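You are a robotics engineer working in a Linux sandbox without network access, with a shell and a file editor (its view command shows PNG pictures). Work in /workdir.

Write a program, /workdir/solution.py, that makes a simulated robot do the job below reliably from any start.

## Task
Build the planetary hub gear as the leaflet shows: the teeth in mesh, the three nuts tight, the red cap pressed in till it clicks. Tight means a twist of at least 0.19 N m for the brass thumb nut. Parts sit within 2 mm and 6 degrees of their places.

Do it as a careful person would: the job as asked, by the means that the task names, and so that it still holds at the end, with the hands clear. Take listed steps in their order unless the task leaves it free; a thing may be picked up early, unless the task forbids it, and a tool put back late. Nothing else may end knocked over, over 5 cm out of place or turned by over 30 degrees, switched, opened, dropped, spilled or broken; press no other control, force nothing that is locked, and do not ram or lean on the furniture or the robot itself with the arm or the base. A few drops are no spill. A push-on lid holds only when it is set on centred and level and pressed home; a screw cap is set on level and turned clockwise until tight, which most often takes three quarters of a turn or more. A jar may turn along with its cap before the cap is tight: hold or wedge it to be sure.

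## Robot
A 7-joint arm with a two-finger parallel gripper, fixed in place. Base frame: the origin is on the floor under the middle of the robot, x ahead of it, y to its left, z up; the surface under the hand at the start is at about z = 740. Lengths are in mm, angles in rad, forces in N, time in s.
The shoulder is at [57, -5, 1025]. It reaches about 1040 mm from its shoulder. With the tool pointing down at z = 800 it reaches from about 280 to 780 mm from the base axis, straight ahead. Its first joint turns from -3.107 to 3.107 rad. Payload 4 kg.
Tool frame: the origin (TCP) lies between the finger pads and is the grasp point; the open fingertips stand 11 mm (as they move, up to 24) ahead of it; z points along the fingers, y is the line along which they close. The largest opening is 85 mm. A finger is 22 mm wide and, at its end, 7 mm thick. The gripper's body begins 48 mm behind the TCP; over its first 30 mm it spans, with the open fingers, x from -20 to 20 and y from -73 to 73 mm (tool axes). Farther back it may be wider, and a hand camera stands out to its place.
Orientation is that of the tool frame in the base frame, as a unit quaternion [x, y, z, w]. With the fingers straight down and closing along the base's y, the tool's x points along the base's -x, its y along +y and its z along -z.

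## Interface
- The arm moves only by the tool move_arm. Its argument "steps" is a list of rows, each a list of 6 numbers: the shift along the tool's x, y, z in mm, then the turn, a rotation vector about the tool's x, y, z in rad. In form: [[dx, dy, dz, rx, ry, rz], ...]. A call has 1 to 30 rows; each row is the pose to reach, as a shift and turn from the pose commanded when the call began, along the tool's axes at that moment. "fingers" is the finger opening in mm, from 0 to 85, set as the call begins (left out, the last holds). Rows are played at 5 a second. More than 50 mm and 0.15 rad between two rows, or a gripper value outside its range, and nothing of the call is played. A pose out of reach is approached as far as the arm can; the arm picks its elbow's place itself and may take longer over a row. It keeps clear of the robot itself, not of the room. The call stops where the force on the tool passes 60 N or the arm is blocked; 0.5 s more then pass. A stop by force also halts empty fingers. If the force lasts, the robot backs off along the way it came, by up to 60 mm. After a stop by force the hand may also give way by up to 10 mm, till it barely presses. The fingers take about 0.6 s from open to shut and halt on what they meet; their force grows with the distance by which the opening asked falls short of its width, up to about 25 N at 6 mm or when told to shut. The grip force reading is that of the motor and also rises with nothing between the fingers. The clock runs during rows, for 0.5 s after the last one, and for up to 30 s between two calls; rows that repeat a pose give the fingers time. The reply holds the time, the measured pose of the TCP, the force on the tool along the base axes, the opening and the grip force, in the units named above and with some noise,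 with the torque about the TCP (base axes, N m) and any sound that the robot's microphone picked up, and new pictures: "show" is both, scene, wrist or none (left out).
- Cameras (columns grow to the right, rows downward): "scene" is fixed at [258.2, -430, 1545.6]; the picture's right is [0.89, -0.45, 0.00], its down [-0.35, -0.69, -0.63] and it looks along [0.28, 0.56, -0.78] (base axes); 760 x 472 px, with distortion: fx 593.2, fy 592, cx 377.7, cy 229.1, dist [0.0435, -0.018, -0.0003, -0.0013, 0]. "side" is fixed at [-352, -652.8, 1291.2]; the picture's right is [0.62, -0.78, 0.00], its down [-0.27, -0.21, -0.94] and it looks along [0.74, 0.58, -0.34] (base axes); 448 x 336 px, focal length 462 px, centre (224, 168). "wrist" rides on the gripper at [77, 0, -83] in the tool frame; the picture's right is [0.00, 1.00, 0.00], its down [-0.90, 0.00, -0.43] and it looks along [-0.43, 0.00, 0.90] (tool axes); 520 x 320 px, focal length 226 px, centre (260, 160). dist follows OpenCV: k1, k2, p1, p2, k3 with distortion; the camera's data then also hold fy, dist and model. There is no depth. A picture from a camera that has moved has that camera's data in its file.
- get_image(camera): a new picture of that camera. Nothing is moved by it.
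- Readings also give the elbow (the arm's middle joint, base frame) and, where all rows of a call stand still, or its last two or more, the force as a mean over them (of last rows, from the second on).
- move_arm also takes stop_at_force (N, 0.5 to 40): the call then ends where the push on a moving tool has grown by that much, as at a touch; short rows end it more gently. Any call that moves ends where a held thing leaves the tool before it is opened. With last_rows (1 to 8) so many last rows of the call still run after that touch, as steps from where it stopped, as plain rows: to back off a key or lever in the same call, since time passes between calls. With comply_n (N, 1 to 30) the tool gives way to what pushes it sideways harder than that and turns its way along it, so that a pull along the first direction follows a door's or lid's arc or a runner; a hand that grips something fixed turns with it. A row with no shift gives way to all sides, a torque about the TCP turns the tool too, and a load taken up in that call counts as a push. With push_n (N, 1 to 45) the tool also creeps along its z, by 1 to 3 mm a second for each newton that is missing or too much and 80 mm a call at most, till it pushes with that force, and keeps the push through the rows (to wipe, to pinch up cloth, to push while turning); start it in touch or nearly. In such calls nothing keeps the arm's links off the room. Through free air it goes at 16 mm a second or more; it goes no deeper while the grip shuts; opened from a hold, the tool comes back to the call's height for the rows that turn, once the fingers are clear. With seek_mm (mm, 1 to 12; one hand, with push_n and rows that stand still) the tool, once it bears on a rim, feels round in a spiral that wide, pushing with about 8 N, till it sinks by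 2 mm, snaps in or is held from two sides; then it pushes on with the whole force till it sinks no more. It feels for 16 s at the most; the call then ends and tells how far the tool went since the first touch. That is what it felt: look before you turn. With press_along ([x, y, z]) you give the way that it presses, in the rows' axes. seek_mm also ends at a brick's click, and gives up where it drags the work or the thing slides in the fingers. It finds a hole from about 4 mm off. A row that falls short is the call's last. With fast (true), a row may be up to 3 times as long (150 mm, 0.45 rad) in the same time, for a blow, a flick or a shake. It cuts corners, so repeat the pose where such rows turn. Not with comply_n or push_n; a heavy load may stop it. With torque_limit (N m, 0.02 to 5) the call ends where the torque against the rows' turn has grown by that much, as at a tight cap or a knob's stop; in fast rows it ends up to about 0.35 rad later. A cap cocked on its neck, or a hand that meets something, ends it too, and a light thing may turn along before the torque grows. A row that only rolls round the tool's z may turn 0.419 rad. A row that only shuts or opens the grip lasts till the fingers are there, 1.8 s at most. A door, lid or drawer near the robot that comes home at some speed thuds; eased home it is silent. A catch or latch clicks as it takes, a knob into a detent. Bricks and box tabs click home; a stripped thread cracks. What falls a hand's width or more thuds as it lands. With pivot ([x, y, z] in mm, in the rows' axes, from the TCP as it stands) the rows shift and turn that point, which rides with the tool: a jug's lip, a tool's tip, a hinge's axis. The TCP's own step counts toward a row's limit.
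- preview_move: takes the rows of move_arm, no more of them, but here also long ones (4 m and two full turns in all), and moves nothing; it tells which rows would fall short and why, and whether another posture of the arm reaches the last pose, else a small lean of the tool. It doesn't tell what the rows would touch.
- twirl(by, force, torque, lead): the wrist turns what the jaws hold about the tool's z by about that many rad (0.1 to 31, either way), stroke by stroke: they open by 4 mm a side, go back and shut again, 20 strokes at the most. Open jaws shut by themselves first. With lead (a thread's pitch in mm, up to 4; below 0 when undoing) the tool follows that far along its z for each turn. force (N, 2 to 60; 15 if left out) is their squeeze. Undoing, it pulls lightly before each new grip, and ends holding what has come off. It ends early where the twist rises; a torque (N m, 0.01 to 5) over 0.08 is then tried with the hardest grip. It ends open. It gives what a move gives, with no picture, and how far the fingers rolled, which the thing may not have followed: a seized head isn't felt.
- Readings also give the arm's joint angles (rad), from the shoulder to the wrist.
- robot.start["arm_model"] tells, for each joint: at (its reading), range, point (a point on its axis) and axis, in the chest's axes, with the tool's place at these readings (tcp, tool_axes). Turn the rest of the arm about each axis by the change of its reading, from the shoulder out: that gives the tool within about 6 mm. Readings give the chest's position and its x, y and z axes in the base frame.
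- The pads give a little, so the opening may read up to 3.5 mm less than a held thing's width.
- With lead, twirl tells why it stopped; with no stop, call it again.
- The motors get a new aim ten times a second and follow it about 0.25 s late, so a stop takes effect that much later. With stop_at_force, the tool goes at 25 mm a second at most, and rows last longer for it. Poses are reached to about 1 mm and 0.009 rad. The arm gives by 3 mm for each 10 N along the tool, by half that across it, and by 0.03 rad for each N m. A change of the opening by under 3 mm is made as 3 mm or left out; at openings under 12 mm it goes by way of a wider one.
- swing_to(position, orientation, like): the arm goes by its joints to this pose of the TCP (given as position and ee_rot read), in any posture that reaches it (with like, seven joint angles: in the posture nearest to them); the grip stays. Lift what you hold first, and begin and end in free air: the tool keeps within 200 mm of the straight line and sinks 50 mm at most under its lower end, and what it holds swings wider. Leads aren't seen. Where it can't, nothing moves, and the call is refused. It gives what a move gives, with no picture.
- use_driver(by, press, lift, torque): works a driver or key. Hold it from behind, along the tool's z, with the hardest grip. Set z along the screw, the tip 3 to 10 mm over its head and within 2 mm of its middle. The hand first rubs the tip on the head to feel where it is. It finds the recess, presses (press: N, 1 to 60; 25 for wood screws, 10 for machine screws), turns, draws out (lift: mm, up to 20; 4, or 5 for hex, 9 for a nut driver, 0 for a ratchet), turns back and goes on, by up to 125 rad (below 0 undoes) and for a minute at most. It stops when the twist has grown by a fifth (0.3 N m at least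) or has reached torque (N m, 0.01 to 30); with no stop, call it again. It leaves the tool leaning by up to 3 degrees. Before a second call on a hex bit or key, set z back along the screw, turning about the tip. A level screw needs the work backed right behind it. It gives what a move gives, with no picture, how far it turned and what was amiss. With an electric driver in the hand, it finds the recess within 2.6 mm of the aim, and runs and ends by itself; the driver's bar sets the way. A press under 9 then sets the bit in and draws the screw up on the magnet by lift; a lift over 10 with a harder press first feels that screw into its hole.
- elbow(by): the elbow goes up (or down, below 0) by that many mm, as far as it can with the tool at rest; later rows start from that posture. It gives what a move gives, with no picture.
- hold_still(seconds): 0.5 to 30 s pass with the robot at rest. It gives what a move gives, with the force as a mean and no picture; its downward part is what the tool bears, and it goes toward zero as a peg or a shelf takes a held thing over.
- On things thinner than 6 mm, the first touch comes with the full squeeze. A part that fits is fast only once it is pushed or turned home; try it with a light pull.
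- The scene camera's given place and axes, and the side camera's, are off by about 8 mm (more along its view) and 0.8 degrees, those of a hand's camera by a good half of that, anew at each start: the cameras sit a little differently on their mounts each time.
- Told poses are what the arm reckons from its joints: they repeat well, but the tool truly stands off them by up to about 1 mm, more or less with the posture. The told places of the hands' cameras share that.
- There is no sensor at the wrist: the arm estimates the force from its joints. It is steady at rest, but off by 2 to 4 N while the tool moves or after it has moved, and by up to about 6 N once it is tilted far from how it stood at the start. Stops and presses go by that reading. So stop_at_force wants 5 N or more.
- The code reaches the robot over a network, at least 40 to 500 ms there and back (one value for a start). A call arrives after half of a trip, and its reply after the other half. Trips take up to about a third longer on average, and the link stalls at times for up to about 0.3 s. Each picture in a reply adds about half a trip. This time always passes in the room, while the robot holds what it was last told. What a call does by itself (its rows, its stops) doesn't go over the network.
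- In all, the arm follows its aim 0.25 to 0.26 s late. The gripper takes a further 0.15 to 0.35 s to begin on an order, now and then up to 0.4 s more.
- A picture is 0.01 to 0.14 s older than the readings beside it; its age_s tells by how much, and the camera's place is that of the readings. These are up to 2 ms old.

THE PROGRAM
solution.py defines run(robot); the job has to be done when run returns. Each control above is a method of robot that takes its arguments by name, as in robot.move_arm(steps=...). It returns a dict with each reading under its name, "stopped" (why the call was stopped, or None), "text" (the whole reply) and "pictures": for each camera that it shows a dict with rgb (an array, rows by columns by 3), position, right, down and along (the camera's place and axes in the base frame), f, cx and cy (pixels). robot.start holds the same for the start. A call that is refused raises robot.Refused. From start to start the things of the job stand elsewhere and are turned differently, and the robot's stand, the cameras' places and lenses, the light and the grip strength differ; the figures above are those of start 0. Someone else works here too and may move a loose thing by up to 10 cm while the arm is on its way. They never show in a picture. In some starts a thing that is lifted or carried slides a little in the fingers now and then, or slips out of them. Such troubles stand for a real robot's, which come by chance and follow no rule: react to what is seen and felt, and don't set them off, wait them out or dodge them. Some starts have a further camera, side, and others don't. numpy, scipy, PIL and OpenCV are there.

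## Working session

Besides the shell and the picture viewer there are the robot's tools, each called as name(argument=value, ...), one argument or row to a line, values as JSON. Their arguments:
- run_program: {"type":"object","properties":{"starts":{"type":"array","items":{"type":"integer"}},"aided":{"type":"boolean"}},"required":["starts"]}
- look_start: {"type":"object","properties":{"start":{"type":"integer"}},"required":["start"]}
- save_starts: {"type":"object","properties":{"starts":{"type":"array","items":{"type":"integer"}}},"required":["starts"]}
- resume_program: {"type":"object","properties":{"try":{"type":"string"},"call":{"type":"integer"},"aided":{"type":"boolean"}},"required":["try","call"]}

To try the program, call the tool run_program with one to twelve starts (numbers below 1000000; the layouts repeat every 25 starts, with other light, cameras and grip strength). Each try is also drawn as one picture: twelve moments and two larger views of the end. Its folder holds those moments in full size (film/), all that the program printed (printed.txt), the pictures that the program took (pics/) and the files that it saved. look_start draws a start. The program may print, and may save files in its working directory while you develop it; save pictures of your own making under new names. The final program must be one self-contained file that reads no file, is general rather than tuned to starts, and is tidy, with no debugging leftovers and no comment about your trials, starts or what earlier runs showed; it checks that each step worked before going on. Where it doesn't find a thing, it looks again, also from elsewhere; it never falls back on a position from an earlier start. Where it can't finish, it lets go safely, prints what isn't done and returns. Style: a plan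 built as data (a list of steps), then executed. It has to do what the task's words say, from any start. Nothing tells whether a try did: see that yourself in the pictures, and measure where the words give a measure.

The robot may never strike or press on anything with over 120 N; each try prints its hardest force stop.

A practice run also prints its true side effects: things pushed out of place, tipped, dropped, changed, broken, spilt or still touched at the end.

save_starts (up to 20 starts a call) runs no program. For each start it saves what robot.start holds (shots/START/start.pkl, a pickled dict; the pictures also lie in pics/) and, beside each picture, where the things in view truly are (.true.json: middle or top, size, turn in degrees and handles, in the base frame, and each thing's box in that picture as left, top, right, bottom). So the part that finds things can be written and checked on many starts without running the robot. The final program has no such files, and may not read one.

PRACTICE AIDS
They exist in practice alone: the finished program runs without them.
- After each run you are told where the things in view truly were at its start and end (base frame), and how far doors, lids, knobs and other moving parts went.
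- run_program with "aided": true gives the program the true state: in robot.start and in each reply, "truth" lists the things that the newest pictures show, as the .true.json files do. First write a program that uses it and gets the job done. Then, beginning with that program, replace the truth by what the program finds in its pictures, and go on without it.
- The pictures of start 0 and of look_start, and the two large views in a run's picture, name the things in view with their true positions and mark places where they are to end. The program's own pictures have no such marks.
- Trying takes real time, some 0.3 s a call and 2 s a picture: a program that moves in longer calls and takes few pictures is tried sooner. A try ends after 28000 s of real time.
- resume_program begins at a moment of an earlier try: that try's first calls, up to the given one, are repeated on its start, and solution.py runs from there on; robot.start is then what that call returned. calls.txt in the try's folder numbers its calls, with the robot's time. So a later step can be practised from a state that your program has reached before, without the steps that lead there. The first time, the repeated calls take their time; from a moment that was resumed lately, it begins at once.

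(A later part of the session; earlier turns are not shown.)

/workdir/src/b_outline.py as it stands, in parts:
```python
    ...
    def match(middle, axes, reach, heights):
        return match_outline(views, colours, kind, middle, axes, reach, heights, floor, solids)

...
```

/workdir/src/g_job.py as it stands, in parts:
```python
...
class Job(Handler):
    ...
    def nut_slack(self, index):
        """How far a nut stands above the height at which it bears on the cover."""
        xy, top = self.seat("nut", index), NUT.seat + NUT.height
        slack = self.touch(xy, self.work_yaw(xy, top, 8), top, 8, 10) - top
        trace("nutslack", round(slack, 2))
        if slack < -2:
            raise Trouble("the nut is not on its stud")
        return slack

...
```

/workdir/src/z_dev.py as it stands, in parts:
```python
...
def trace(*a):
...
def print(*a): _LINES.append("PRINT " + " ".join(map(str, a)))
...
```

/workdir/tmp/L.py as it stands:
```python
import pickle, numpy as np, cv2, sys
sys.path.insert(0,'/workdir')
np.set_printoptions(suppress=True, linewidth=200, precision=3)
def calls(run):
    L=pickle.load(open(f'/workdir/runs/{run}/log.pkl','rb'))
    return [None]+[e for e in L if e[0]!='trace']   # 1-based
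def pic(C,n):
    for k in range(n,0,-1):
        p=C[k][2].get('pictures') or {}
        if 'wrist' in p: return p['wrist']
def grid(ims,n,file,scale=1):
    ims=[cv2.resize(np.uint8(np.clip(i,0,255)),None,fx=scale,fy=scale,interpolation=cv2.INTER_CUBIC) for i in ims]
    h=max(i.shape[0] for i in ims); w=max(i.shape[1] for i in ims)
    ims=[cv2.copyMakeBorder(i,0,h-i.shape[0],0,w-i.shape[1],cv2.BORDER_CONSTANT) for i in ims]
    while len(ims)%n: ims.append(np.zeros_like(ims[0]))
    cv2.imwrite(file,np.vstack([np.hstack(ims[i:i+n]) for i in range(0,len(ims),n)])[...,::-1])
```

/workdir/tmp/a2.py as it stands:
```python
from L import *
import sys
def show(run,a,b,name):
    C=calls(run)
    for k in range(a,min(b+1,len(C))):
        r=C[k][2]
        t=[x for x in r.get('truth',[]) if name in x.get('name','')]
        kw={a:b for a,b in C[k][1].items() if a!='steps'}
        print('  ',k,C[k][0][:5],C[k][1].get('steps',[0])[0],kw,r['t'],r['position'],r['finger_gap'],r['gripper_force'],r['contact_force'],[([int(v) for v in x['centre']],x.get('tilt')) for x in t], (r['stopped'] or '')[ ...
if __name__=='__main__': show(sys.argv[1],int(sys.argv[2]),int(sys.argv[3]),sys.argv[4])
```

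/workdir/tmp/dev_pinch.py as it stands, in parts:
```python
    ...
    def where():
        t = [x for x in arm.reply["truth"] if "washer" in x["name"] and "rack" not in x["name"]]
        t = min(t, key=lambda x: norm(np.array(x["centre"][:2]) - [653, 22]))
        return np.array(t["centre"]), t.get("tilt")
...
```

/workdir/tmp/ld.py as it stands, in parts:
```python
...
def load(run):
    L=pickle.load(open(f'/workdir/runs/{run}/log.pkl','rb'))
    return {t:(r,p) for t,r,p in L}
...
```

```bash
cd /workdir && echo "--1"; awk -F'[][]' '$2>=70 && $2<=97' runs/015_start1/trace.txt | cut -c1-200; echo "--6"; awk -F'[][]' '$2>=34 && $2<=41' runs/015_start6/trace.txt | cut -c1-200; cd tmp; python3 a2.py 015_start6 33 42 ring | cut -c1-200; cd ..; echo "--10"; awk -F'[][]' '$2>=155 && $2<=222' runs/010_start1/trace.txt >/dev/null;  awk -F'[][]' '$2>=155 && $2<=222' runs/015_start10/trace.txt | grep -E "measure|STEP|stock" | cut -c1-260; echo "--3";  awk -F'[][]' '$2>=215 && $2<=245' runs/015_start3/trace.txt | grep -E "measure|STEP|stock" | cut -c1-260; grep -h nutslack runs/015_start3/trace.txt | head -8 | tr '\n' ' '; for s in 2 3 6 7 10 11 13 16 18; do echo; echo -n "$s: "; grep -hE "calib|ringtop|nutslack|captop" runs/015_start$s/trace.txt | sed -E 's/^\[[0-9]+\] //; s/calib \[ *([^ ]+ +){9}([^ ]+).*/floor \2/; s/ringtop/r/; s/nutslack/n/; s/captop/c/' | head -14 | tr '\n' ' '; done
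```

```text
--1
[72] grip pin [-0.5   0.45 33.1 ] 10.1 21.5 [-1.3, -0.6, 1.4] 0.0 0.0 0.0
[76] carrier [ 0.107  0.298 -0.002] 0.96
[78] reaim [1.1 0.8 4.3] 0.004 [-1.8, -1.0, 5.8]
[80] reaim [1.  0.4 4.2] 0.009 [-1.8, -0.6, 10.6]
[82] reaim [1.3 0.4 3.8] 0.006 [-2.1, -1.5, 14.9]
[82] TROUBLE the hand does not get to its place
[85] reaim [ -3.4  -1.  -10.6] 0.017 [-0.6, 1.0, 0.6]
[88] put down pin [630. 110.] 7.0 0.0 0.0 True
[90] STEP stand pin 1 in its hole t 185.3 cpu 7.5
[96] LOCATE pin 0.92 [630. 110.] [640.1 170.5  12. ] [-0.92  0.29  0.26] ([634.0, 111.0, 22.0], 0, -113.0)
--6
[34] calib [  1.642  -0.596  -0.522   0.002   0.002  -0.008 611.042 188.809   0.082 739.1    -0.086   0.164] 0.08
[34] stock pin1.8@451,237 pin1.8@468,277 pin1.8@486,317 sun1.3@459,62 sun1.2@488,65 washer2.1@475,49 planet2.1@385,164 washer2.1@480,4 cap2.0@396,-65 washer2.0@484,-42 washer1.9@489,-88 nut2.7@662,35 
[34] STEP lay the ring gear on the carrier t 67.2 cpu 6.1
[36] measure ring [676.48 356.38  -0.02] [ 6.5 -1.1] 1.0 0.85
[39] grip ring [ -0.41 -55.52  15.99] 0.0 15.9 [0.7, -0.4, -0.8] -0.52 0.0 0.0
[40] TROUBLE the fingers missed the ring
[40] STEP lay the ring gear on the carrier t 80.8 cpu 6.4
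   33 move_ 16 {'fingers': 0.0} 64.5 [611.0, 189.1, 807.7] 0.0 16.2 [0.7, 0.7, 0.1] [([677, 357, 749], 0)]  
   34 move_ 11 {'stop_at_force': 6.0} 67.2 [611.1, 189.4, 802.2] 0.0 9.7 [0.1, -1.2, 1.4] [([677, 357, 749], 0)] stopped in row 10: the force on the tool 
   35 move_ 7 {'fingers': 22} 72.8 [630.7, 346.4, 832.3] 22.1 0.0 [1.1, -1.9, -1.6] [([677, 357, 749], 0)]  
   36 move_ 1 {'show': 'wrist'} 73.7 [631.0, 346.1, 832.5] 22.1 0.1 [1.0, -2.1, -1.4] [([677, 357, 749], 0)]  
   37 move_ 6 {} 75.8 [676.9, 300.1, 787.1] 22.1 0.0 [1.3, 0.3, 1.4] [([706, 404, 749], 0)]  
   38 move_ 8 {'stop_at_force': 8.0} 78.2 [677.1, 300.9, 764.8] 22.1 0.2 [0.7, -0.4, -0.7] [([710, 411, 749], 0)]  
   39 move_ 1 {'fingers': 0} 79.5 [677.0, 300.9, 764.7] 0.0 15.9 [0.7, -0.4, -0.8] [([710, 411, 749], 0)]  
   40 move_ 1 {'fingers': 24} 80.8 [677.0, 300.9, 764.7] 24.1 0.1 [0.7, -0.4, -0.8] [([710, 411, 749], 0)]  
   41 move_ 3 {} 82.1 [676.5, 300.3, 829.1] 24.1 0.0 [1.0, -0.3, -2.6] [([710, 411, 749], 0)]  
   42 move_ 6 {'fingers': 0} 84.0 [606.3, 409.0, 873.5] 0.0 16.6 [2.3, -0.3, -1.0] [([710, 411, 749], 0)]  
--10
[159] STEP slip washer 4 on t 311.2 cpu 9.2
[178] stock nut1.9@439,215 planet1.5@481,294 planet2.0@551,-208 nut1.9@354,-82 cap2.0@642,-251 nut1.7@652,-133 planet1.9@627,12 washer1.7@513,-61 cover1.6@516,589 planet1.4@470,383 planet1.3@475,340 nut2.0@717,308 planet1.8@866,-129 planet1.3@1068,-116 planet1
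[180] measure washer [515.39 -61.12   0.  ] [ 2.4 -0.2] 1.0 1.0
[193] STEP mesh planet 1 with the ring t 372.1 cpu 12.0
[195] measure planet [ 554.88 -203.58    0.  ] [4. 4.] 0.04 0.13
[197] measure planet [ 549.63 -214.56    0.06] [-1.2 -7. ] 0.04 0.12
[216] stock planet1.5@481,294 nut2.0@440,215 nut1.8@354,-82 cap2.0@642,-251 planet1.9@627,13 planet1.9@610,-161 sun1.7@651,-134 cover1.6@516,590 planet1.4@470,383 planet1.3@476,340 nut2.0@717,308 planet1.8@866,-129 planet1.3@1068,-115 planet1.2@1069,-75 planet
[218] measure planet [627.87  12.44   0.08] [ 0.6 -0.1] 0.88 0.7
--3
[219] STEP mesh the sun with the planets t 383.0 cpu 11.2
[240] stock nut2.3@501,207 cap2.0@570,-115 nut2.2@635,-21 sun1.7@688,-114 cover1.6@460,619 sun1.2@504,134 nut2.4@757,13
[242] measure sun [ 686.82 -113.38    0.01] [-0.7  0.6] 1.0 0.83
[305] nutslack 6.6 [337] nutslack 1.3 [341] nutslack 1.1 [360] nutslack 1.2 [364] nutslack 1.1 [383] nutslack 1.1 [387] nutslack 1.0 [406] nutslack 1.0 
2: floor 739.7 r 30.8 r 31.1 r 31.1 n 6.2 n 0.5 n 6.0 n 0.7 n 6.3 n 0.6 c 73.3 [] 
3: floor 739. r 31.2 r 31.3 r 31.3 n 6.6 n 1.3 n 1.1 n 1.2 n 1.1 n 1.1 n 1.0 n 1.0 n 1.2 n 1.0 
6: floor 739.1 r 30.9 r 31.1 r 31.0 n 6.2 n 0.7 n 6.3 n 0.8 n 6.3 n 0.7 c 73.3 [] 
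7: floor 739.7 r 30.8 r 31.2 r 30.9 n 6.3 n 0.8 n 6.1 n 0.8 n 6.2 n 0.6 c 73.1 [] 
10: floor 739.8 r 30.6 r 30.8 r 30.7 n 6.2 n 0.7 n 6.0 n 0.5 n 6.1 n 0.5 c 73.2 [] 
11: floor 739.6 r 30.8 r 30.8 r 31.0 n 6.4 n 0.5 n 6.4 n 0.7 n 6.3 n 0.6 c 73.2 ['snap', 'snap'] 
13: floor 740.1 r 30.8 r 31.0 r 31.0 n 6.2 n 0.8 n 6.1 n 0.8 n 6.1 n 0.6 c 73.2 [] 
16: floor 739.5 r 30.9 r 31.2 r 31.0 n 6.2 n 0.9 n 6.3 n 0.9 n 6.3 n 0.8 c 73.4 [] 
18: floor 739.7 r 31.2 r 31.1 r 31.0 n 6.2 n 0.7 n 6.5 n 0.7 n 6.3 n 0.7 c 73.4 [] 
```

```bash
cd /workdir/tmp && cat > a4.py <<'EOF'
from L import *
for run,a,b in (('015_start2',364,370),('015_start2',412,417),('015_start13',412,417),('015_start6',402,407),('015_start11',410,415)):
    C=calls(run); print(run)
    for k in range(a,b):
        r=C[k][2]; print('  ',k,C[k][1],r['ft_torque'],r['finger_gap'],r['gripper_force'],r['joint angles'][6])
print(C[410][2]['text'])
EOF
python3 a4.py | cut -c1-220; grep -h "stroke" ../runs/015_start{2,13}/trace.txt | head -24 | cut -c1-80
```

```text
015_start2
   364 {'steps': (4, [0, 0, 0, 0, 0, np.float64(-0.2932415123477916)]), 'fingers': 31.3} [-0.07, 0.09, -0.1] 31.6 0.0 0.297
   365 {'steps': (24, [0, 0, 0, 0, 0, np.float64(0.9067584876522083)]), 'fingers': 0.0, 'torque_limit': 0.4} [0.02, 0.09, -0.16] 24.8 21.3 0.061
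   366 {'steps': (4, [0, 0, 0, 0, 0, -0.0]), 'fingers': 31.3} [0.1, 0.11, -0.17] 31.6 0.1 0.061
   367 {'steps': (1, [0.0, 0.0, 0.0, 0.0, 0.0, 0.0]), 'show': 'wrist'} [0.1, 0.14, -0.18] 31.6 0.0 0.061
   368 {'steps': (1, [0.0, 0.0, 0.0, 0.0, 0.0, 0.0]), 'fingers': 0} [0.11, 0.11, -0.16] 24.8 21.7 0.063
   369 {'steps': (1, [0, 0, 0, 0, 0, -0.03])} [0.18, 0.54, -0.17] 24.4 21.8 0.082
015_start2
   412 {'steps': (1, [0, 0, 0, 0, 0, 0.03])} [0.36, -0.06, 0.07] 24.4 21.9 -0.279
   413 {'steps': (1, [0, 0, 0, 0, 0, 0.03])} [0.37, -0.19, 0.18] 24.4 21.5 -0.297
   414 {'steps': (1, [0.0, 0.0, 0.0, 0.0, 0.0, 0.0]), 'fingers': 31} [0.33, -0.16, -0.01] 31.6 0.2 -0.305
   415 {'steps': (1, [0.0, 0.0, 0.0, 0.0, 0.0, 0.0]), 'show': 'wrist'} [0.37, -0.19, -0.03] 31.6 0.1 -0.305
   416 {'steps': (2, [0.0081, -0.0647, -15.78, -0.0005, 0.0012, 0.0023])} [0.03, 0.42, -0.03] 31.6 0.1 -0.3
015_start13
   412 {'steps': (1, [0, 0, 0, 0, 0, 0.03])} [-0.35, -0.05, 0.4] 24.4 21.9 -0.646
   413 {'steps': (1, [0, 0, 0, 0, 0, 0.03])} [-0.4, -0.08, 0.52] 24.4 21.6 -0.672
   414 {'steps': (1, [0.0, 0.0, 0.0, 0.0, 0.0, 0.0]), 'fingers': 31} [-0.41, -0.08, 0.3] 30.8 0.1 -0.679
   415 {'steps': (1, [0.0, 0.0, 0.0, 0.0, 0.0, 0.0]), 'show': 'wrist'} [-0.4, -0.09, 0.29] 30.8 0.0 -0.679
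   416 {'steps': (2, [-0.0707, -0.0436, -16.292, 0.0002, 0.0004, 0.0015])} [-0.29, -0.19, 0.17] 30.8 0.2 -0.689
015_start6
   402 {'steps': (1, [0, 0, 0, 0, 0, 0.03])} [0.19, 0.3, 0.17] 24.9 19.6 0.353
   403 {'steps': (1, [0, 0, 0, 0, 0, 0.03])} [0.31, 0.33, 0.49] 24.9 20.0 0.328
   404 {'steps': (1, [0.0, 0.0, 0.0, 0.0, 0.0, 0.0]), 'fingers': 31} [0.36, 0.35, 0.3] 31.1 0.1 0.318
   405 {'steps': (1, [0.0, 0.0, 0.0, 0.0, 0.0, 0.0]), 'show': 'wrist'} [0.35, 0.35, 0.29] 31.1 0.0 0.318
   406 {'steps': (2, [0.0512, -0.0233, -16.34, -0.0008, -0.0005, 0.0023])} [-0.03, 0.27, -0.03] 31.1 0.3 0.307
015_start11
   410 {'steps': (1, [0, 0, 0, 0, 0, 0.03])} [0.31, -0.13, 0.43] 24.4 42.2 0.412
   411 {'steps': (1, [0, 0, 0, 0, 0, 0.03])} [0.14, 0.08, 0.48] 24.4 41.8 0.393
   412 {'steps': (1, [0.0, 0.0, 0.0, 0.0, 0.0, 0.0]), 'fingers': 31} [0.02, 0.12, -0.05] 31.7 0.1 0.377
   413 {'steps': (1, [0.0, 0.0, 0.0, 0.0, 0.0, 0.0]), 'show': 'wrist'} [0.0, 0.13, -0.04] 31.7 0.1 0.377
   414 {'steps': (2, [0.0, 0.0, -16.4, 0.0, 0.0, 0.0])} [0.17, 0.06, -0.16] 31.7 0.1 0.375
t: 844.9
position: [510.4, 197.1, 826.9]
ee_rot: [0.919, 0.394, 0.001, -0.001]
contact_force: [-1.4, -2.3, -0.5]
ft_torque: [0.31, -0.13, 0.43]
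finger_gap: 24.4
gripper_force: 42.2
joint angles: [0.415, 0.675, 0.012, 1.655, -0.014, 0.808, 0.412]
elbow: [303.0, 101.0, 1353.0]
joints allow a turn about the tool's z of: [4.363, -3.491]
chest position: [0.1, -0.2, 1024.8]
chest axes: [[1.0, 0.0, 0.0], [0.0, 1.0, 0.0], [0.0, 0.0, 1.0]]
[291] stroke False 5.4 24.0 19.5 -0.03 [0.6, 3.0, 0.9]
[293] stroke False 5.4 24.0 20.2 -0.12 [0.4, -2.0, 1.1]
[295] stroke False 5.4 24.0 20.4 -0.1 [0.1, -0.7, -0.2]
[297] stroke False 5.4 24.0 20.3 -0.16 [0.8, -1.7, 0.4]
[299] stroke False 5.4 24.0 19.8 0.13 [-2.8, 2.2, -2.5]
[301] stroke False 5.4 24.0 20.5 -0.03 [-1.9, 1.0, 2.5]
[303] stroke False 5.4 24.8 20.6 0.05 [-3.1, -0.1, 2.5]
[305] stroke True 1.66 24.4 21.4 0.08 [-1.1, 0.3, 1.5]
[307] stroke True 1.15 24.4 21.3 -0.08 [3.0, 1.7, 1.7]
[312] stroke False 1.2 24.8 21.6 0.09 [0.9, -0.1, 0.9]
[342] stroke False 5.4 24.4 20.4 -0.12 [0.7, 2.0, -0.6]
[344] stroke False 5.4 24.0 20.2 0.01 [0.3, -2.6, 0.1]
[346] stroke False 5.4 24.0 20.1 -0.17 [-2.7, -4.0, 0.6]
[348] stroke False 5.4 24.0 19.8 -0.02 [0.8, -3.9, 1.1]
[350] stroke False 5.4 24.0 20.7 -0.08 [1.1, -5.0, 1.1]
[352] stroke False 5.4 24.0 20.2 -0.03 [0.2, -3.1, 1.0]
[354] stroke False 5.4 24.4 19.7 -0.02 [-1.1, -2.5, 3.4]
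[356] stroke True 2.91 24.4 20.4 -0.22 [0.7, 0.0, 1.2]
[358] stroke False 0.99 24.8 21.0 0.0 [-0.7, 1.5, -2.5]
[363] stroke True 0.29 24.4 22.2 0.17 [0.0, 2.3, -0.4]
[365] stroke True 0.32 24.8 21.3 -0.16 [1.0, 1.4, 1.9]
[442] stroke False 5.4 24.0 19.9 -0.13 [0.6, -0.1, 1.4]
[444] stroke False 5.4 24.0 19.8 0.01 [-1.6, -1.4, 0.3]
[446] stroke False 5.4 24.0 20.1 -0.08 [-0.7, -0.5, 1.7]
```

```bash
cd /workdir && for s in 3 10; do grep -h " stock" runs/015_start$s/trace.txt | sed -n 2p | cut -c1-520; done; grep -hE "sunphase|ringphase" runs/015_start*/trace.txt | grep sunphase | cut -c1-70; grep -h " lowered" runs/015_start*/trace.txt | awk '{k=$3; v=$4; if(!(k in mn)||v<mn[k])mn[k]=v; if(!(k in mx)||v>mx[k])mx[k]=v; n[k]++} END{for(k in n)print k,n[k],mn[k],mx[k]}'; grep -hE " lowered (ring|planet|sun|cover|nut|cap|pin)" runs/015_start*/trace.txt | awk '$4>1.0{print $3,$4}' | sort | tr '\n' ';'
```

```text
[34] stock nut2.3@500,207 cap2.0@570,-115 washer1.8@485,73 washer1.6@477,29 washer1.5@468,-17 nut2.3@636,-21 planet1.9@704,-202 pin1.1@807,141 pin1.1@849,128 pin1.1@892,115 planet2.0@680,66 planet2.0@773,78 washer1.8@492,120 pin1.0@786,231 pin1.0@797,189 ring2.0@648,410 pin1.7@487,358 pin1.7@498,315 pin1.7@510,273 cover1.6@460,619 nut2.3@756,12 planet1.3@1068,41 planet1.3@1067,1 planet1.2@1067,-40 nut2.2@687,-114 planet1.3@1068,-139 planet1.3@1070,66 planet1.3@1123,48 planet1.3@1070,106
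[34] stock washer1.6@499,29 nut1.5@354,-84 washer1.5@507,-17 planet1.9@551,-208 nut1.9@440,216 cap2.0@642,-252 planet1.9@628,13 nut2.0@718,307 planet1.8@865,-129 washer1.6@523,-107 ring2.0@682,433 pin1.8@472,381 pin1.8@478,337 pin1.8@484,294 cover1.6@517,590 sun1.2@509,51 sun1.2@518,7 sun1.8@651,-134 planet1.2@1070,-68 planet1.2@1070,-27
[277] sunphase 13.2 [-0.3  0.3 -0.1] [0.9  0.97 0.91]
[286] sunphase 13.3 [-0.2  0.3 -0.2] [0.89 0.98 0.91]
[223] sunphase -8.2 [ 0.   0.  -0.1] [0.9  0.95 0.95]
[243] sunphase -8.1 [-0.   0.1 -0. ] [0.87 0.95 0.97]
[232] sunphase -0.7 [-0.6  0.6  0. ] [0.95 0.93 0.96]
[251] sunphase -0.3 [-0.5  0.6 -0.1] [0.93 0.96 0.94]
[215] sunphase -2.2 [ 0.7 -0.6 -0.1] [0.89 0.95 0.94]
[235] sunphase -2.2 [ 0.7 -0.5 -0.1] [0.91 0.96 0.93]
[243] sunphase 4.4 [ 0.1  0.3 -0.4] [0.9  0.92 0.96]
[252] sunphase 4.3 [ 0.3 -0.2 -0.1] [0.9  0.95 0.95]
[223] sunphase -2.6 [ 0.8 -1.5  1.1] [0.85 0.9  0.77]
[232] sunphase -2.2 [ 0.7 -1.3  0.9] [0.85 0.86 0.73]
[221] sunphase 8.7 [ 0.7 -1.1  0.5] [0.83 0.91 0.92]
[249] sunphase 8.6 [ 0.7 -0.9  0.4] [0.86 0.95 0.92]
[241] sunphase 11.8 [-0.3 -0.1  0.4] [0.83 0.91 0.93]
[250] sunphase 12.0 [-0.5  0.   0.3] [0.83 0.88 0.94]
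[262] sunphase -0.3 [ 0.9 -0.4 -0.5] [0.92 0.94 0.95]
[281] sunphase -0.1 [ 0.8 -0.3 -0.3] [0.88 0.94 0.97]
cap 9 0.48 2.07
nut 27 0.2 1.19
washer 36 -2.11 -0.97
ring 10 1.21 2.17
pin 33 -1.7 10.9
sun 9 -0.33 0.03
planet 29 -1.5 12.1
cover 11 -1.22 12.37
cap 1.06;cap 1.34;cap 1.66;cap 2.07;cover 12.37;cover 2.3;nut 1.19;pin 10.39;pin 10.9;pin 3.2;pin 7.2;planet 10.05;planet 12.1;ring 1.21;ring 1.38;ring 1.58;ring 1.71;ring 1.84;ring 1.85;ring 1.89;ring 1.92;ring 2.05;ring 2.17;
```

```bash
cd /workdir && python3 - <<'EOF'
import re,glob,collections,numpy as np
D=collections.defaultdict(list)
for f in glob.glob('runs/015_*/trace.txt'):
    for l in open(f):
        m=re.match(r'\[\d+\] seat (\w+) \d \[(.*?)\] ([\d.]+)',l)
        if m: D['seat '+m[1]].append((np.hypot(*map(float,m[2].split())),float(m[3])))
        m=re.match(r'\[\d+\] measure (\w+) \[.*?\] \[(.*?)\] ([\d.]+) ([\d.]+)',l)
        if m: D['measure '+m[1]].append((float(m[4]),float(m[3])))
        m=re.match(r'\[\d+\] carrier \[(.*?)\] ([\d.]+)',l)
        if m: D['carrier'].append((np.hypot(*map(float,m[1].split()[:2])),float(m[2])))
for k in sorted(D):
    a=np.array(D[k]); print(k,len(a),np.percentile(a[:,0],[0,50,95,100]).round(2),np.percentile(a[:,1],[0,5,50]).round(2))
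EOF
grep -hc reaim runs/015_*/trace.txt | tr '\n' ' '; grep -h -E " pull " runs/015_*/trace.txt | cut -d' ' -f3,4 | tr '\n' ';'; grep -h " seek " runs/015_*/trace.txt | cut -c1-230
```

```text
carrier 336 [ 0.02  0.32  0.8  10.28] [0.12 0.64 0.86]
measure cap 11 [1. 1. 1. 1.] [1. 1. 1.]
measure cover 17 [1. 1. 1. 1.] [0.79 0.85 0.91]
measure nut 32 [1. 1. 1. 1.] [0.94 0.99 1.  ]
measure pin 37 [1. 1. 1. 1.] [0.15 0.2  1.  ]
measure planet 33 [0.12 0.92 0.94 0.95] [0.04 0.54 1.  ]
measure ring 18 [0.76 0.86 0.91 0.91] [0.96 0.96 1.  ]
measure sun 13 [0.75 0.84 0.87 0.87] [0.96 0.96 1.  ]
measure washer 36 [1. 1. 1. 1.] [0.63 0.9  1.  ]
seat cap 9 [0.22 0.53 1.   1.  ] [0.55 0.55 0.69]
seat cover 9 [0.13 0.48 0.9  1.02] [0.55 0.57 0.7 ]
seat pin 30 [0.07 0.29 1.78 3.14] [0.45 0.5  0.98]
seat planet 27 [0.05 0.51 0.91 1.22] [0.65 0.73 0.77]
seat ring 10 [0.34 0.48 0.99 1.21] [0.5  0.51 0.65]
seat sun 9 [0.16 0.36 0.42 0.43] [1. 1. 1.]
seat washer 37 [0.07 0.56 1.07 1.54] [0.35 0.52 0.66]
4 0 0 0 0 22 1 0 0 1 True 0.0;True 0.0;True 0.0;True 0.0;True 0.0;True 0.0;True 0.0;True 0.0;True 0.0;True 0.0;True 0.0;True 0.0;True 0.0;True 0.0;True 0.0;True 0.0;True 0.0;True 0.1;True 0.1;True 0.0;True 0.0;True 0.0;True 0.0;True 0.0;True 0.1;True 0.0;True 0.0;[183] seek [574.4 226.3 795.9] [-0.3, -0.7, 0.3] d in row 1: it sank and bears again, or is held from two sides; the commanded pose is now the measured one
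[83] seek [510.9 120.6 797.3] [-0.5, 1.1, 2.0] d in row 1: it sank and bears again, or is held from two sides; the commanded pose is now the measured one
[91] seek [633.  274.2 795.8] [-1.2, -1.6, 4.7] , 1.0]]
[287] seek [663.9 279.  811.6] [-1.7, 5.7, 3.4] , 1.0]]
[279] seek [661.8 235.1 811. ] [0.5, 2.0, -1.6]  | stopped in row 1: it sank and bears again, or is held from two sides; the commanded pose is now the measured one
[98] seek [680.8 327.1 800.7] [-4.7, -1.5, 5.4] , 1.0]]
[101] seek [681.1 327.2 796.7] [-4.3, 3.4, 7.1] , 1.0]]
[211] seek [681.1 329.  795.4] [-1.4, -0.4, 3.1] , 1.0]]
```

```bash
cd /workdir && awk -F'[][]' '$2>=30 && $2<=125' runs/015_start18/trace.txt | grep -v stock | cut -c1-130 | head -70; awk -F'[][]' '$2>=205 && $2<=215' runs/015_start18/trace.txt | cut -c1-130; grep -hE "carrier \[.*\] 0\.[0-4]" runs/015_*/trace.txt
```

```text
[34] calib [  2.725  -3.614   2.403  -0.001   0.004  -0.01  689.598 292.025   1.194 739.7    -0.404   0.491] 0.081
[39] dragged [-26.8 -12.4] [-25.2 -11.8   0.2] [6.0, 1.9, -0.7] 10.1
[42] carrier at [664.25 279.91   1.24]
[42] STEP lay the ring gear on the carrier t 82.8 cpu 7.2
[44] measure ring [656.43 450.27  -0.07] [5.5 0.3] 1.0 0.9
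[47] grip ring [  0.08 -55.6   15.77] 12.3 29.3 [1.4, 0.9, 1.2] -1.3 0.0 0.0
[51] carrier [0.091 0.027 0.001] 1.0
[53] lowered ring 1.89 [0.23 0.3 ] [-0.3, 0.6, -1.2]
[58] ringtop 31.2
[60] ringtop 31.1
[62] ringtop 31.0
[64] carrier [-0.209 -0.093 -0.001] 0.9
[64] seat ring 0 [ 0.11 -0.46] 0.66
[64] STEP stand pin 1 in its hole t 125.1 cpu 7.9
[66] measure pin [454.74 344.63  -0.  ] [ 0.8 -1.4] 1.0 1.0
[69] grip pin [ 0.26 -0.09 32.7 ] 10.1 28.4 [0.6, 0.0, 2.4] 0.0 0.0 0.0
[73] carrier [-0.108  0.377  0.   ] 0.98
[75] lowered pin -0.22 [ 0.45 -0.25] [-0.1, 0.0, 2.7]
[79] carrier [ 0.243 -0.544  0.003] 0.79
[79] seat pin 0 [-0.15  0.49] 0.75
[79] STEP stand pin 2 in its hole t 149.1 cpu 8.3
[81] measure pin [469.37 386.11   0.  ] [ 0.8 -1.4] 1.0 1.0
[84] grip pin [-0.5  0.1 32.5] 10.1 29.0 [0.0, 1.1, 0.9] 0.0 0.0 0.0
[88] carrier [-0.035  0.159 -0.003] 0.97
[90] lowered pin 10.39 [0.17 0.58] [-1.6, -0.6, 0.4]
[91] seek [633.  274.2 795.8] [-1.2, -1.6, 4.7] , 1.0]]
[93] lowered pin -1.7 [1.17 0.88] [2.9, -0.3, 1.2]
[98] reaim [-1.3  1.1 -1.3] 0.009 [0.9, 0.8, -0.3]
[100] carrier [ 0.187  0.139 -0.   ] 0.78
[100] seat pin 1 [-1.08 -0.22] 0.75
[100] STEP stand pin 3 in its hole t 192.4 cpu 8.7
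[102] measure pin [483.71 427.72  -0.  ] [ 0.5 -1.3] 1.0 1.0
[105] grip pin [-0.09 -0.07 33.1 ] 10.1 29.0 [0.1, 0.3, 2.2] 0.0 0.0 0.0
[109] carrier [-0.321  0.276 -0.002] 0.79
[111] lowered pin -0.4 [-0.   -0.07] [-0.5, 1.4, 1.2]
[115] carrier [ 0.099 -0.241  0.003] 0.81
[115] seat pin 2 [ 0.27 -0.09] 1.0
[115] STEP slip washer 1 on t 215.7 cpu 9.1
[117] measure washer [524.94 217.83  -0.  ] [-0.1  0.2] 1.0 1.0
[120] grip washer [ 0.17  0.52 20.6 ] 26.0 29.1 [1.6, -1.2, 1.6] -0.37 0.0 0.0
[124] carrier [ 0.079 -0.117  0.004] 0.75
[206] lowered planet -0.24 [-0.43  0.02] [0.1, -1.8, 0.8]
[210] carrier [-0.116 -0.396  0.003] 0.8
[210] seat planet 0 [-0.68 -0.02] 0.96
[210] STEP mesh planet 2 with the ring t 361.1 cpu 16.5
[212] measure planet [ 534.65 -158.41    0.2 ] [-0.3  1. ] 1.0 0.94
[215] grip planet [ 0.51  0.28 27.4 ] 19.6 28.3 [0.6, 0.8, 0.4] 0.0 0.0 0.0
[122] carrier [ 0.506 -0.643  0.021] 0.48
[468] carrier [ 0.968  3.571 -0.002] 0.12
```

```bash
cd /workdir && for f in runs/015_*/trace.txt; do echo -n "$(basename $(dirname $f)):$(grep -c reaim $f) "; done; echo; f=$(grep -c reaim runs/015_*/trace.txt | sort -t: -k2 -n | tail -1 | cut -d: -f1); grep -B1 reaim $f | cut -c1-110 | head -30; g=$(grep -lE "carrier \[.*\] 0\.12" runs/015_*/trace.txt); echo $g; awk -F'[][]' '$2>=440 && $2<=475' $g | grep -v stroke | cut -c1-130; grep -E "carrier \[" runs/015_*/trace.txt | python3 -c "
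import sys,re
for l in sys.stdin:
    m=re.search(r'carrier \[(.*?)\]',l); v=[float(x) for x in m[1].split()]
    if (v[0]**2+v[1]**2)**.5>1.0 or abs(v[2])>0.015: print(l.strip()[9:])"
```

```text
015_start1:4 015_start10:0 015_start11:0 015_start13:0 015_start16:0 015_start18:22 015_start2:1 015_start3:0 015_start6:0 015_start7:1 
[93] lowered pin -1.7 [1.17 0.88] [2.9, -0.3, 1.2]
[98] reaim [-1.3  1.1 -1.3] 0.009 [0.9, 0.8, -0.3]
--
[275] grip cover [-0.05  0.51 20.8 ] 36.1 28.5 [1.3, -0.8, 1.1] 0.0 0.0 0.0
[279] reaim [-86.2  25.8 -22.2] 0.046 [-0.7, 0.0, -4.0]
--
[289] lowered cover -0.68 [-0.62 -1.69] [-2.4, 6.5, 1.0]
[292] reaim [ 1.5 -4.6 -0.9] 0.013 [0.2, -0.4, -1.6]
--
[316] nutslack 6.2
[318] reaim [-0.1 -0.2  0.2] 2.558 [0.1, 0.6, 0.4]
--
[338] NUT after 20.8 (([606.0, -20.0, 11.0], 0, -175.0), 101.0)
[340] reaim [-0.4 -0.6  0.5] 0.237 [0.2, 0.6, 1.3]
--
[347] NUT after 0.0 (([606.0, -20.0, 11.0], 0, -175.0), 101.0)
[348] reaim [ 1.3 -0.9  0.2] 0.991 [-0.3, 0.9, -0.2]
--
[372] nutslack 6.5
[374] reaim [-0.7 -0.1 -0.4] 2.522 [0.1, -1.2, 0.5]
--
[396] NUT after 20.8 (([651.0, 245.0, 59.0], 0, -170.0), 101.0)
[397] reaim [-1.2 -1.2  0.5] 2.509 [0.6, -0.1, -0.2]
[398] reaim [-0.9 -0.1 -0.6] 0.148 [0.2, -0.3, -0.3]
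--
[453] NUT redo [0.0, 0.15, 0.4, 0.35, 0.31, 0.25, 0.24, 0.21, 0.29, 0.27, 0.16, 0.21, 0.19, 0.19, 0.19, 0.15, 
[455] reaim [ 10.8 -18.7   0.2] 1.547 [0.7, 0.8, -1.9]
--
[479] nutslack 6.3
[482] reaim [-1.8 -0.5 -0.6] 2.665 [0.5, -0.9, 0.6]
runs/015_start18/trace.txt
[453] NUT redo [0.0, 0.15, 0.4, 0.35, 0.31, 0.25, 0.24, 0.21, 0.29, 0.27, 0.16, 0.21, 0.19, 0.19, 0.19, 0.15, 0.14, 0.12, 0.11, 0.
[455] reaim [ 10.8 -18.7   0.2] 1.547 [0.7, 0.8, -1.9]
[459] nutslack 0.7
[459] STEP start nut 3 on its stud t 977.4 cpu 20.6
[461] measure nut [457.01 -20.88  -0.  ] [ 0.3 -0.2] 1.0 1.0
[464] grip nut [-0.   -0.22 26.9 ] 24.1 29.4 [0.0, -0.2, 1.4] 0.0 0.0 0.0
[468] carrier [ 0.968  3.571 -0.002] 0.12
[468] carrier [ 4.081 -9.433  0.083] 0.68
[470] lowered nut 0.6 [-0.08  0.39] [-0.3, 1.6, 4.8]
[473] pull True 0.0 [-0.1, 0.6, 1.5]
[475] STEP tighten nut 3 t 1005.3 cpu 20.9
start10/trace.txt:[518] carrier [-0.891  0.641 -0.017] 0.87
start11/trace.txt:[150] carrier [1.188 0.805 0.001] 0.89
start13/trace.txt:[122] carrier [ 0.506 -0.643  0.021] 0.48
start13/trace.txt:[131] carrier [-0.521  0.32  -0.018] 0.81
start18/trace.txt:[295] carrier [-1.372  0.078 -0.009] 0.84
start18/trace.txt:[468] carrier [ 0.968  3.571 -0.002] 0.12
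start18/trace.txt:[468] carrier [ 4.081 -9.433  0.083] 0.68
start7/trace.txt:[109] carrier [1.268 1.69  0.026] 0.69
start7/trace.txt:[332] carrier [-1.324 -0.919  0.021] 0.59
start7/trace.txt:[373] carrier [ 0.797  0.799 -0.021] 1.0
```

```bash
cd /workdir/tmp && cat > a5.py <<'EOF'
from L import *
run=sys.argv[1]; C=calls(run)
for rng in sys.argv[2:]:
    a,b=map(int,rng.split('-'))
    for k in range(a,b+1):
        r=C[k][2]; kw=dict(C[k][1]); st=kw.pop('steps',(0,[]))
        print(k,st[0],np.round(np.array(st[1],float),2),kw,r['t'],r['position'],r['finger_gap'],r['contact_force'],np.round(r['joint angles'],2),r['text'].split('1.0]]')[-1].strip()[:150])
    print()
EOF
python3 a5.py 015_start18 276-280 316-320 452-457 | cut -c1-330
```

```text
276 5 [  0.02   0.08 -18.09   0.     0.    -0.  ] {} 480.8 [390.1, 530.4, 787.9] 36.1 [-0.4, 0.0, -3.7] [ 0.69  1.14 -0.8   1.08 -2.37 -1.2   2.71] 
277 22 [-195.43  222.39  -13.79    0.      0.     -0.19] {} 485.9 [476.1, 246.9, 801.8] 36.1 [0.3, 0.6, -3.1] [-0.05  1.01 -1.07  1.67 -2.15 -1.09  3.02] 
278 10 [ 13.48 169.86 -33.98  -0.     0.    -0.06] {} 487.8 [552.6, 224.6, 813.2] 36.1 [-0.8, -0.1, -3.9] [-0.12  1.59 -1.87  1.44 -1.52 -1.87  3.06] 
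279 1 [0. 0. 0. 0. 0. 0.] {} 488.6 [552.7, 224.3, 813.3] 36.1 [-0.7, 0.0, -4.0] [-0.12  1.59 -1.87  1.44 -1.52 -1.87  3.06] 
280 22 [ 1.8  40.36 -9.95  0.01 -0.    2.81] {} 493.5 [591.8, 212.8, 823.3] 36.1 [0.4, 0.6, -4.3] [-0.15  1.44 -1.67  1.31 -1.67 -1.7   0.4 ] 

316 16 [-0.02 -0.05 16.04  0.    0.   -0.  ] {'stop_at_force': 6.0} 574.5 [639.0, 307.8, 839.7] 6.7 [-0.2, -0.4, 0.3] [ 0.16  1.25 -1.19  0.85 -2.05 -1.52  2.6 ] stopped in row 9: the force on the tool changed by as much as was asked; the commanded pose now lies on the row's line, as far along as the tool got
317 22 [-0.06 -0.23 -3.7   0.    0.   -2.66] {'fingers': 31.3} 576.7 [639.0, 307.8, 842.7] 30.8 [0.2, -0.2, 0.3] [ 0.14  1.42 -1.66  0.85 -1.62 -1.74  3.06] 
318 3 [ 0.    0.    0.32  0.    0.   -0.13] {'fingers': 31.3} 577.7 [638.6, 308.0, 843.3] 30.8 [0.1, 0.6, 0.4] [ 0.15  1.46 -1.78  0.85 -1.52 -1.8   3.06] 
319 22 [ 0.14 -0.02  0.15 -0.    0.    2.86] {'fingers': 31.3} 582.7 [638.8, 307.8, 843.1] 30.8 [-0.4, 0.1, 0.4] [ 0.16  1.46 -1.76  0.84 -1.52 -1.8   0.21] 
320 9 [-0.19  0.11  0.04 -0.   -0.    1.17] {'fingers': 31.3} 585.1 [638.5, 307.8, 843.6] 30.8 [0.2, 0.4, 1.0] [ 0.15  1.46 -1.78  0.86 -1.52 -1.79 -0.97] 

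452 1 [0. 0. 0. 0. 0. 0.] {'fingers': 31} 959.8 [658.5, 233.7, 826.5] 30.8 [-0.2, 0.4, -0.3] [ 0.3   1.01 -0.13  0.94 -3.08 -1.21 -3.05] 
453 1 [0. 0. 0. 0. 0. 0.] {'show': 'wrist'} 960.5 [658.4, 233.8, 826.5] 30.8 [-0.2, 0.4, -0.3] [ 0.3   1.01 -0.13  0.94 -3.08 -1.21 -3.05] 
454 2 [  0.     0.   -16.32   0.     0.     0.  ] {} 961.5 [661.7, 226.7, 843.4] 30.8 [0.7, 0.7, -2.0] [ 0.29  0.99 -0.13  0.93 -3.07 -1.24 -3.05] 
455 1 [0. 0. 0. 0. 0. 0.] {} 962.3 [661.9, 226.6, 843.6] 30.8 [0.7, 0.8, -1.9] [ 0.29  0.99 -0.13  0.93 -3.07 -1.24 -3.05] 
456 22 [ -0.65 -11.83   0.58  -0.01  -0.06  -2.82] {} 967.3 [655.8, 236.7, 843.7] 30.8 [0.5, -1.0, 1.1] [ 0.07  1.12 -0.88  0.94 -2.36 -1.36 -0.61] 
457 18 [ 3.47  9.1   0.2  -0.    0.   -2.3 ] {} 971.4 [650.9, 245.6, 842.2] 30.8 [-0.1, -0.7, -0.1] [ 0.03  1.23 -1.2   0.94 -2.07 -1.49  1.58] 
```

```bash
cd /workdir/tmp && cat > a6.py <<'EOF'
from L import *
import glob
for d in sorted(glob.glob('/workdir/runs/%s_*'%sys.argv[1])):
    run=d.split('/')[-1]; C=calls(run); Q=np.array([c[2]['joint angles'] for c in C[4:]])
    print(run,'q3',Q[:,2].min(),Q[:,2].max(),'q5',Q[:,4].min(),Q[:,4].max(),'q6',Q[:,5].min(),Q[:,5].max(),'q7',Q[:,6].min(),Q[:,6].max(),'q4',Q[:,3].min(),[k+4 for k in np.where(Q[:,5]<0.25)[0]][:12])
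EOF
python3 a6.py 015 | sed 's/np.int64//g' | cut -c1-220; python3 a5.py 015_start18 262-275 | cut -c1-230; python3 -c "
import pickle
s=pickle.load(open('/workdir/shots/18/start.pkl','rb'))
for j in s['arm_model']['joints']: print(j)
" | cut -c1-200
```

```text
015_start1 q3 -0.997 0.349 q5 -0.257 0.684 q6 0.119 1.656 q7 -1.595 1.405 q4 0.679 [(14), (15), (16), (17), (18), (19), (22), (23), (42), (43), (44), (116)]
015_start10 q3 -1.227 1.363 q5 -1.23 1.068 q6 0.065 1.569 q7 -2.164 2.819 q4 0.557 [(14), (15), (16), (17), (18), (19), (22), (23), (173), (174), (175), (176)]
015_start11 q3 -1.267 1.367 q5 -1.126 1.087 q6 -0.511 1.452 q7 -2.091 2.806 q4 0.574 [(14), (15), (16), (17), (18), (19), (22), (23), (42), (43), (44), (45)]
015_start13 q3 -1.143 1.363 q5 -1.208 1.047 q6 -0.164 1.634 q7 -2.491 2.965 q4 0.365 [(14), (15), (16), (17), (18), (19), (49), (50), (51), (52), (53), (500)]
015_start16 q3 -1.222 1.517 q5 -1.176 1.056 q6 -0.052 1.438 q7 -2.049 2.848 q4 0.483 [(14), (15), (16), (17), (18), (19), (22), (23), (120), (121), (123), (124)]
015_start18 q3 -3.06 0.665 q5 -3.084 0.501 q6 -2.025 1.606 q7 -3.067 3.067 q4 0.377 [(14), (15), (16), (17), (18), (19), (259), (260), (261), (262), (263), (264)]
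015_start2 q3 -1.295 1.524 q5 -1.189 1.084 q6 -0.199 1.442 q7 -1.915 2.632 q4 0.541 [(14), (15), (16), (17), (18), (19), (22), (23), (149), (150), (151), (153)]
015_start3 q3 -1.187 1.349 q5 -1.178 1.08 q6 0.117 1.532 q7 -2.419 2.915 q4 0.613 [(14), (15), (16), (17), (18), (19), (22), (23), (235), (236), (237), (238)]
015_start6 q3 -1.3 1.306 q5 -1.108 1.14 q6 0.11 1.562 q7 -2.22 2.71 q4 0.389 [(14), (15), (16), (17), (18), (19), (22), (23), (263), (264), (265), (266)]
015_start7 q3 -1.168 1.086 q5 -0.979 1.061 q6 -0.161 1.6 q7 -2.508 2.744 q4 0.375 [(14), (15), (16), (17), (18), (19), (294), (295), (296), (297), (298)]
262 6 [-13.68  -0.04   7.88   0.    -0.     0.  ] {'stop_at_force': 8.0} 449.5 [784.5, 578.0, 767.0] 45.1 [1.0, 2.3, 3.1] [ 0.99  1.44  0.66  0.81  0.27  0.05 -1.06] 
263 1 [0. 0. 0. 0. 0. 0.] {'fingers': 0} 451.6 [784.6, 578.0, 767.4] 34.7 [0.1, 1.2, 3.7] [ 0.99  1.44  0.66  0.81  0.27  0.05 -1.06] 
264 5 [15.76 -0.06 -8.97 -0.    0.    0.  ] {} 453.1 [784.9, 577.6, 784.9] 34.7 [2.3, 2.4, -2.6] [ 0.98  1.4   0.63  0.83  0.28  0.06 -1.03] 
265 22 [-176.44 -110.73 -335.27   -0.16    0.      0.09] {} 461.2 [393.6, 528.6, 799.4] 34.7 [1.4, 2.6, -3.0] [ 1.83  1.12  0.65  1.76 -1.73 -0.44  0.44] 
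266 1 [ -9.31  -1.92 -16.25  -0.01  -0.     0.  ] {} 462.0 [374.4, 527.1, 799.0] 34.7 [3.0, 2.7, -1.6] [ 1.85  1.11  0.62  1.77 -1.78 -0.49  0.47] 
267 2 [-15.53   0.11   8.94  -0.    -0.    -0.  ] {} 463.0 [374.9, 527.1, 780.8] 34.7 [0.8, 3.0, -0.3] [ 1.86  1.16  0.63  1.76 -1.77 -0.47  0.42] 
268 14 [-17.27   0.09   9.84  -0.    -0.    -0.  ] {'stop_at_force': 6.0} 466.3 [374.8, 527.1, 767.2] 34.7 [1.0, 1.8, 1.4] [ 1.86  1.19  0.62  1.75 -1.76 -0.47  0.39] stopped in row 14: the force on the tool changed by as much as 
269 1 [0. 0. 0. 0. 0. 0.] {'fingers': 41.0} 467.8 [374.8, 527.1, 767.3] 41.7 [1.4, 1.9, 2.7] [ 1.86  1.19  0.62  1.75 -1.76 -0.47  0.39] 
270 4 [ 20.78   0.2  -12.01  -0.    -0.     0.  ] {} 469.2 [374.7, 527.0, 791.5] 41.7 [1.4, 1.1, 0.5] [ 1.85  1.13  0.62  1.76 -1.78 -0.49  0.45] 
271 14 [ 28.97  28.79 -30.71   0.42  -0.99  -0.72] {'fingers': 45} 473.1 [368.9, 495.7, 831.8] 45.6 [-1.0, -0.6, -0.1] [ 0.63  1.01 -0.84  1.25 -2.4  -1.19  2.66] 
272 1 [0. 0. 0. 0. 0. 0.] {'show': 'wrist'} 473.9 [368.8, 495.9, 831.4] 45.6 [-0.6, -0.5, 0.1] [ 0.63  1.01 -0.84  1.25 -2.4  -1.19  2.66] 
273 5 [40.52 -0.29 46.08  0.   -0.   -0.  ] {} 475.6 [389.7, 530.9, 784.8] 45.6 [-0.2, -1.1, -1.5] [ 0.69  1.14 -0.82  1.08 -2.35 -1.21  2.7 ] 
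274 6 [-0.03  0.11 15.83  0.    0.   -0.  ] {'stop_at_force': 8.0} 477.4 [389.7, 530.6, 769.2] 45.6 [0.7, -0.1, 1.3] [ 0.7   1.16 -0.79  1.09 -2.36 -1.17  2.7 ] 
275 1 [0. 0. 0. 0. 0. 0.] {'fingers': 0} 479.2 [389.7, 530.8, 769.5] 36.1 [1.3, -0.8, 1.1] [ 0.7   1.16 -0.79  1.09 -2.36 -1.17  2.7 ] 
Traceback (most recent call last):
  File "<string>", line 4, in <module>
    for j in s['arm_model']['joints']: print(j)
             ~~~~~~~~~~~~~~^^^^^^^^^^
KeyError: 'joints'
```

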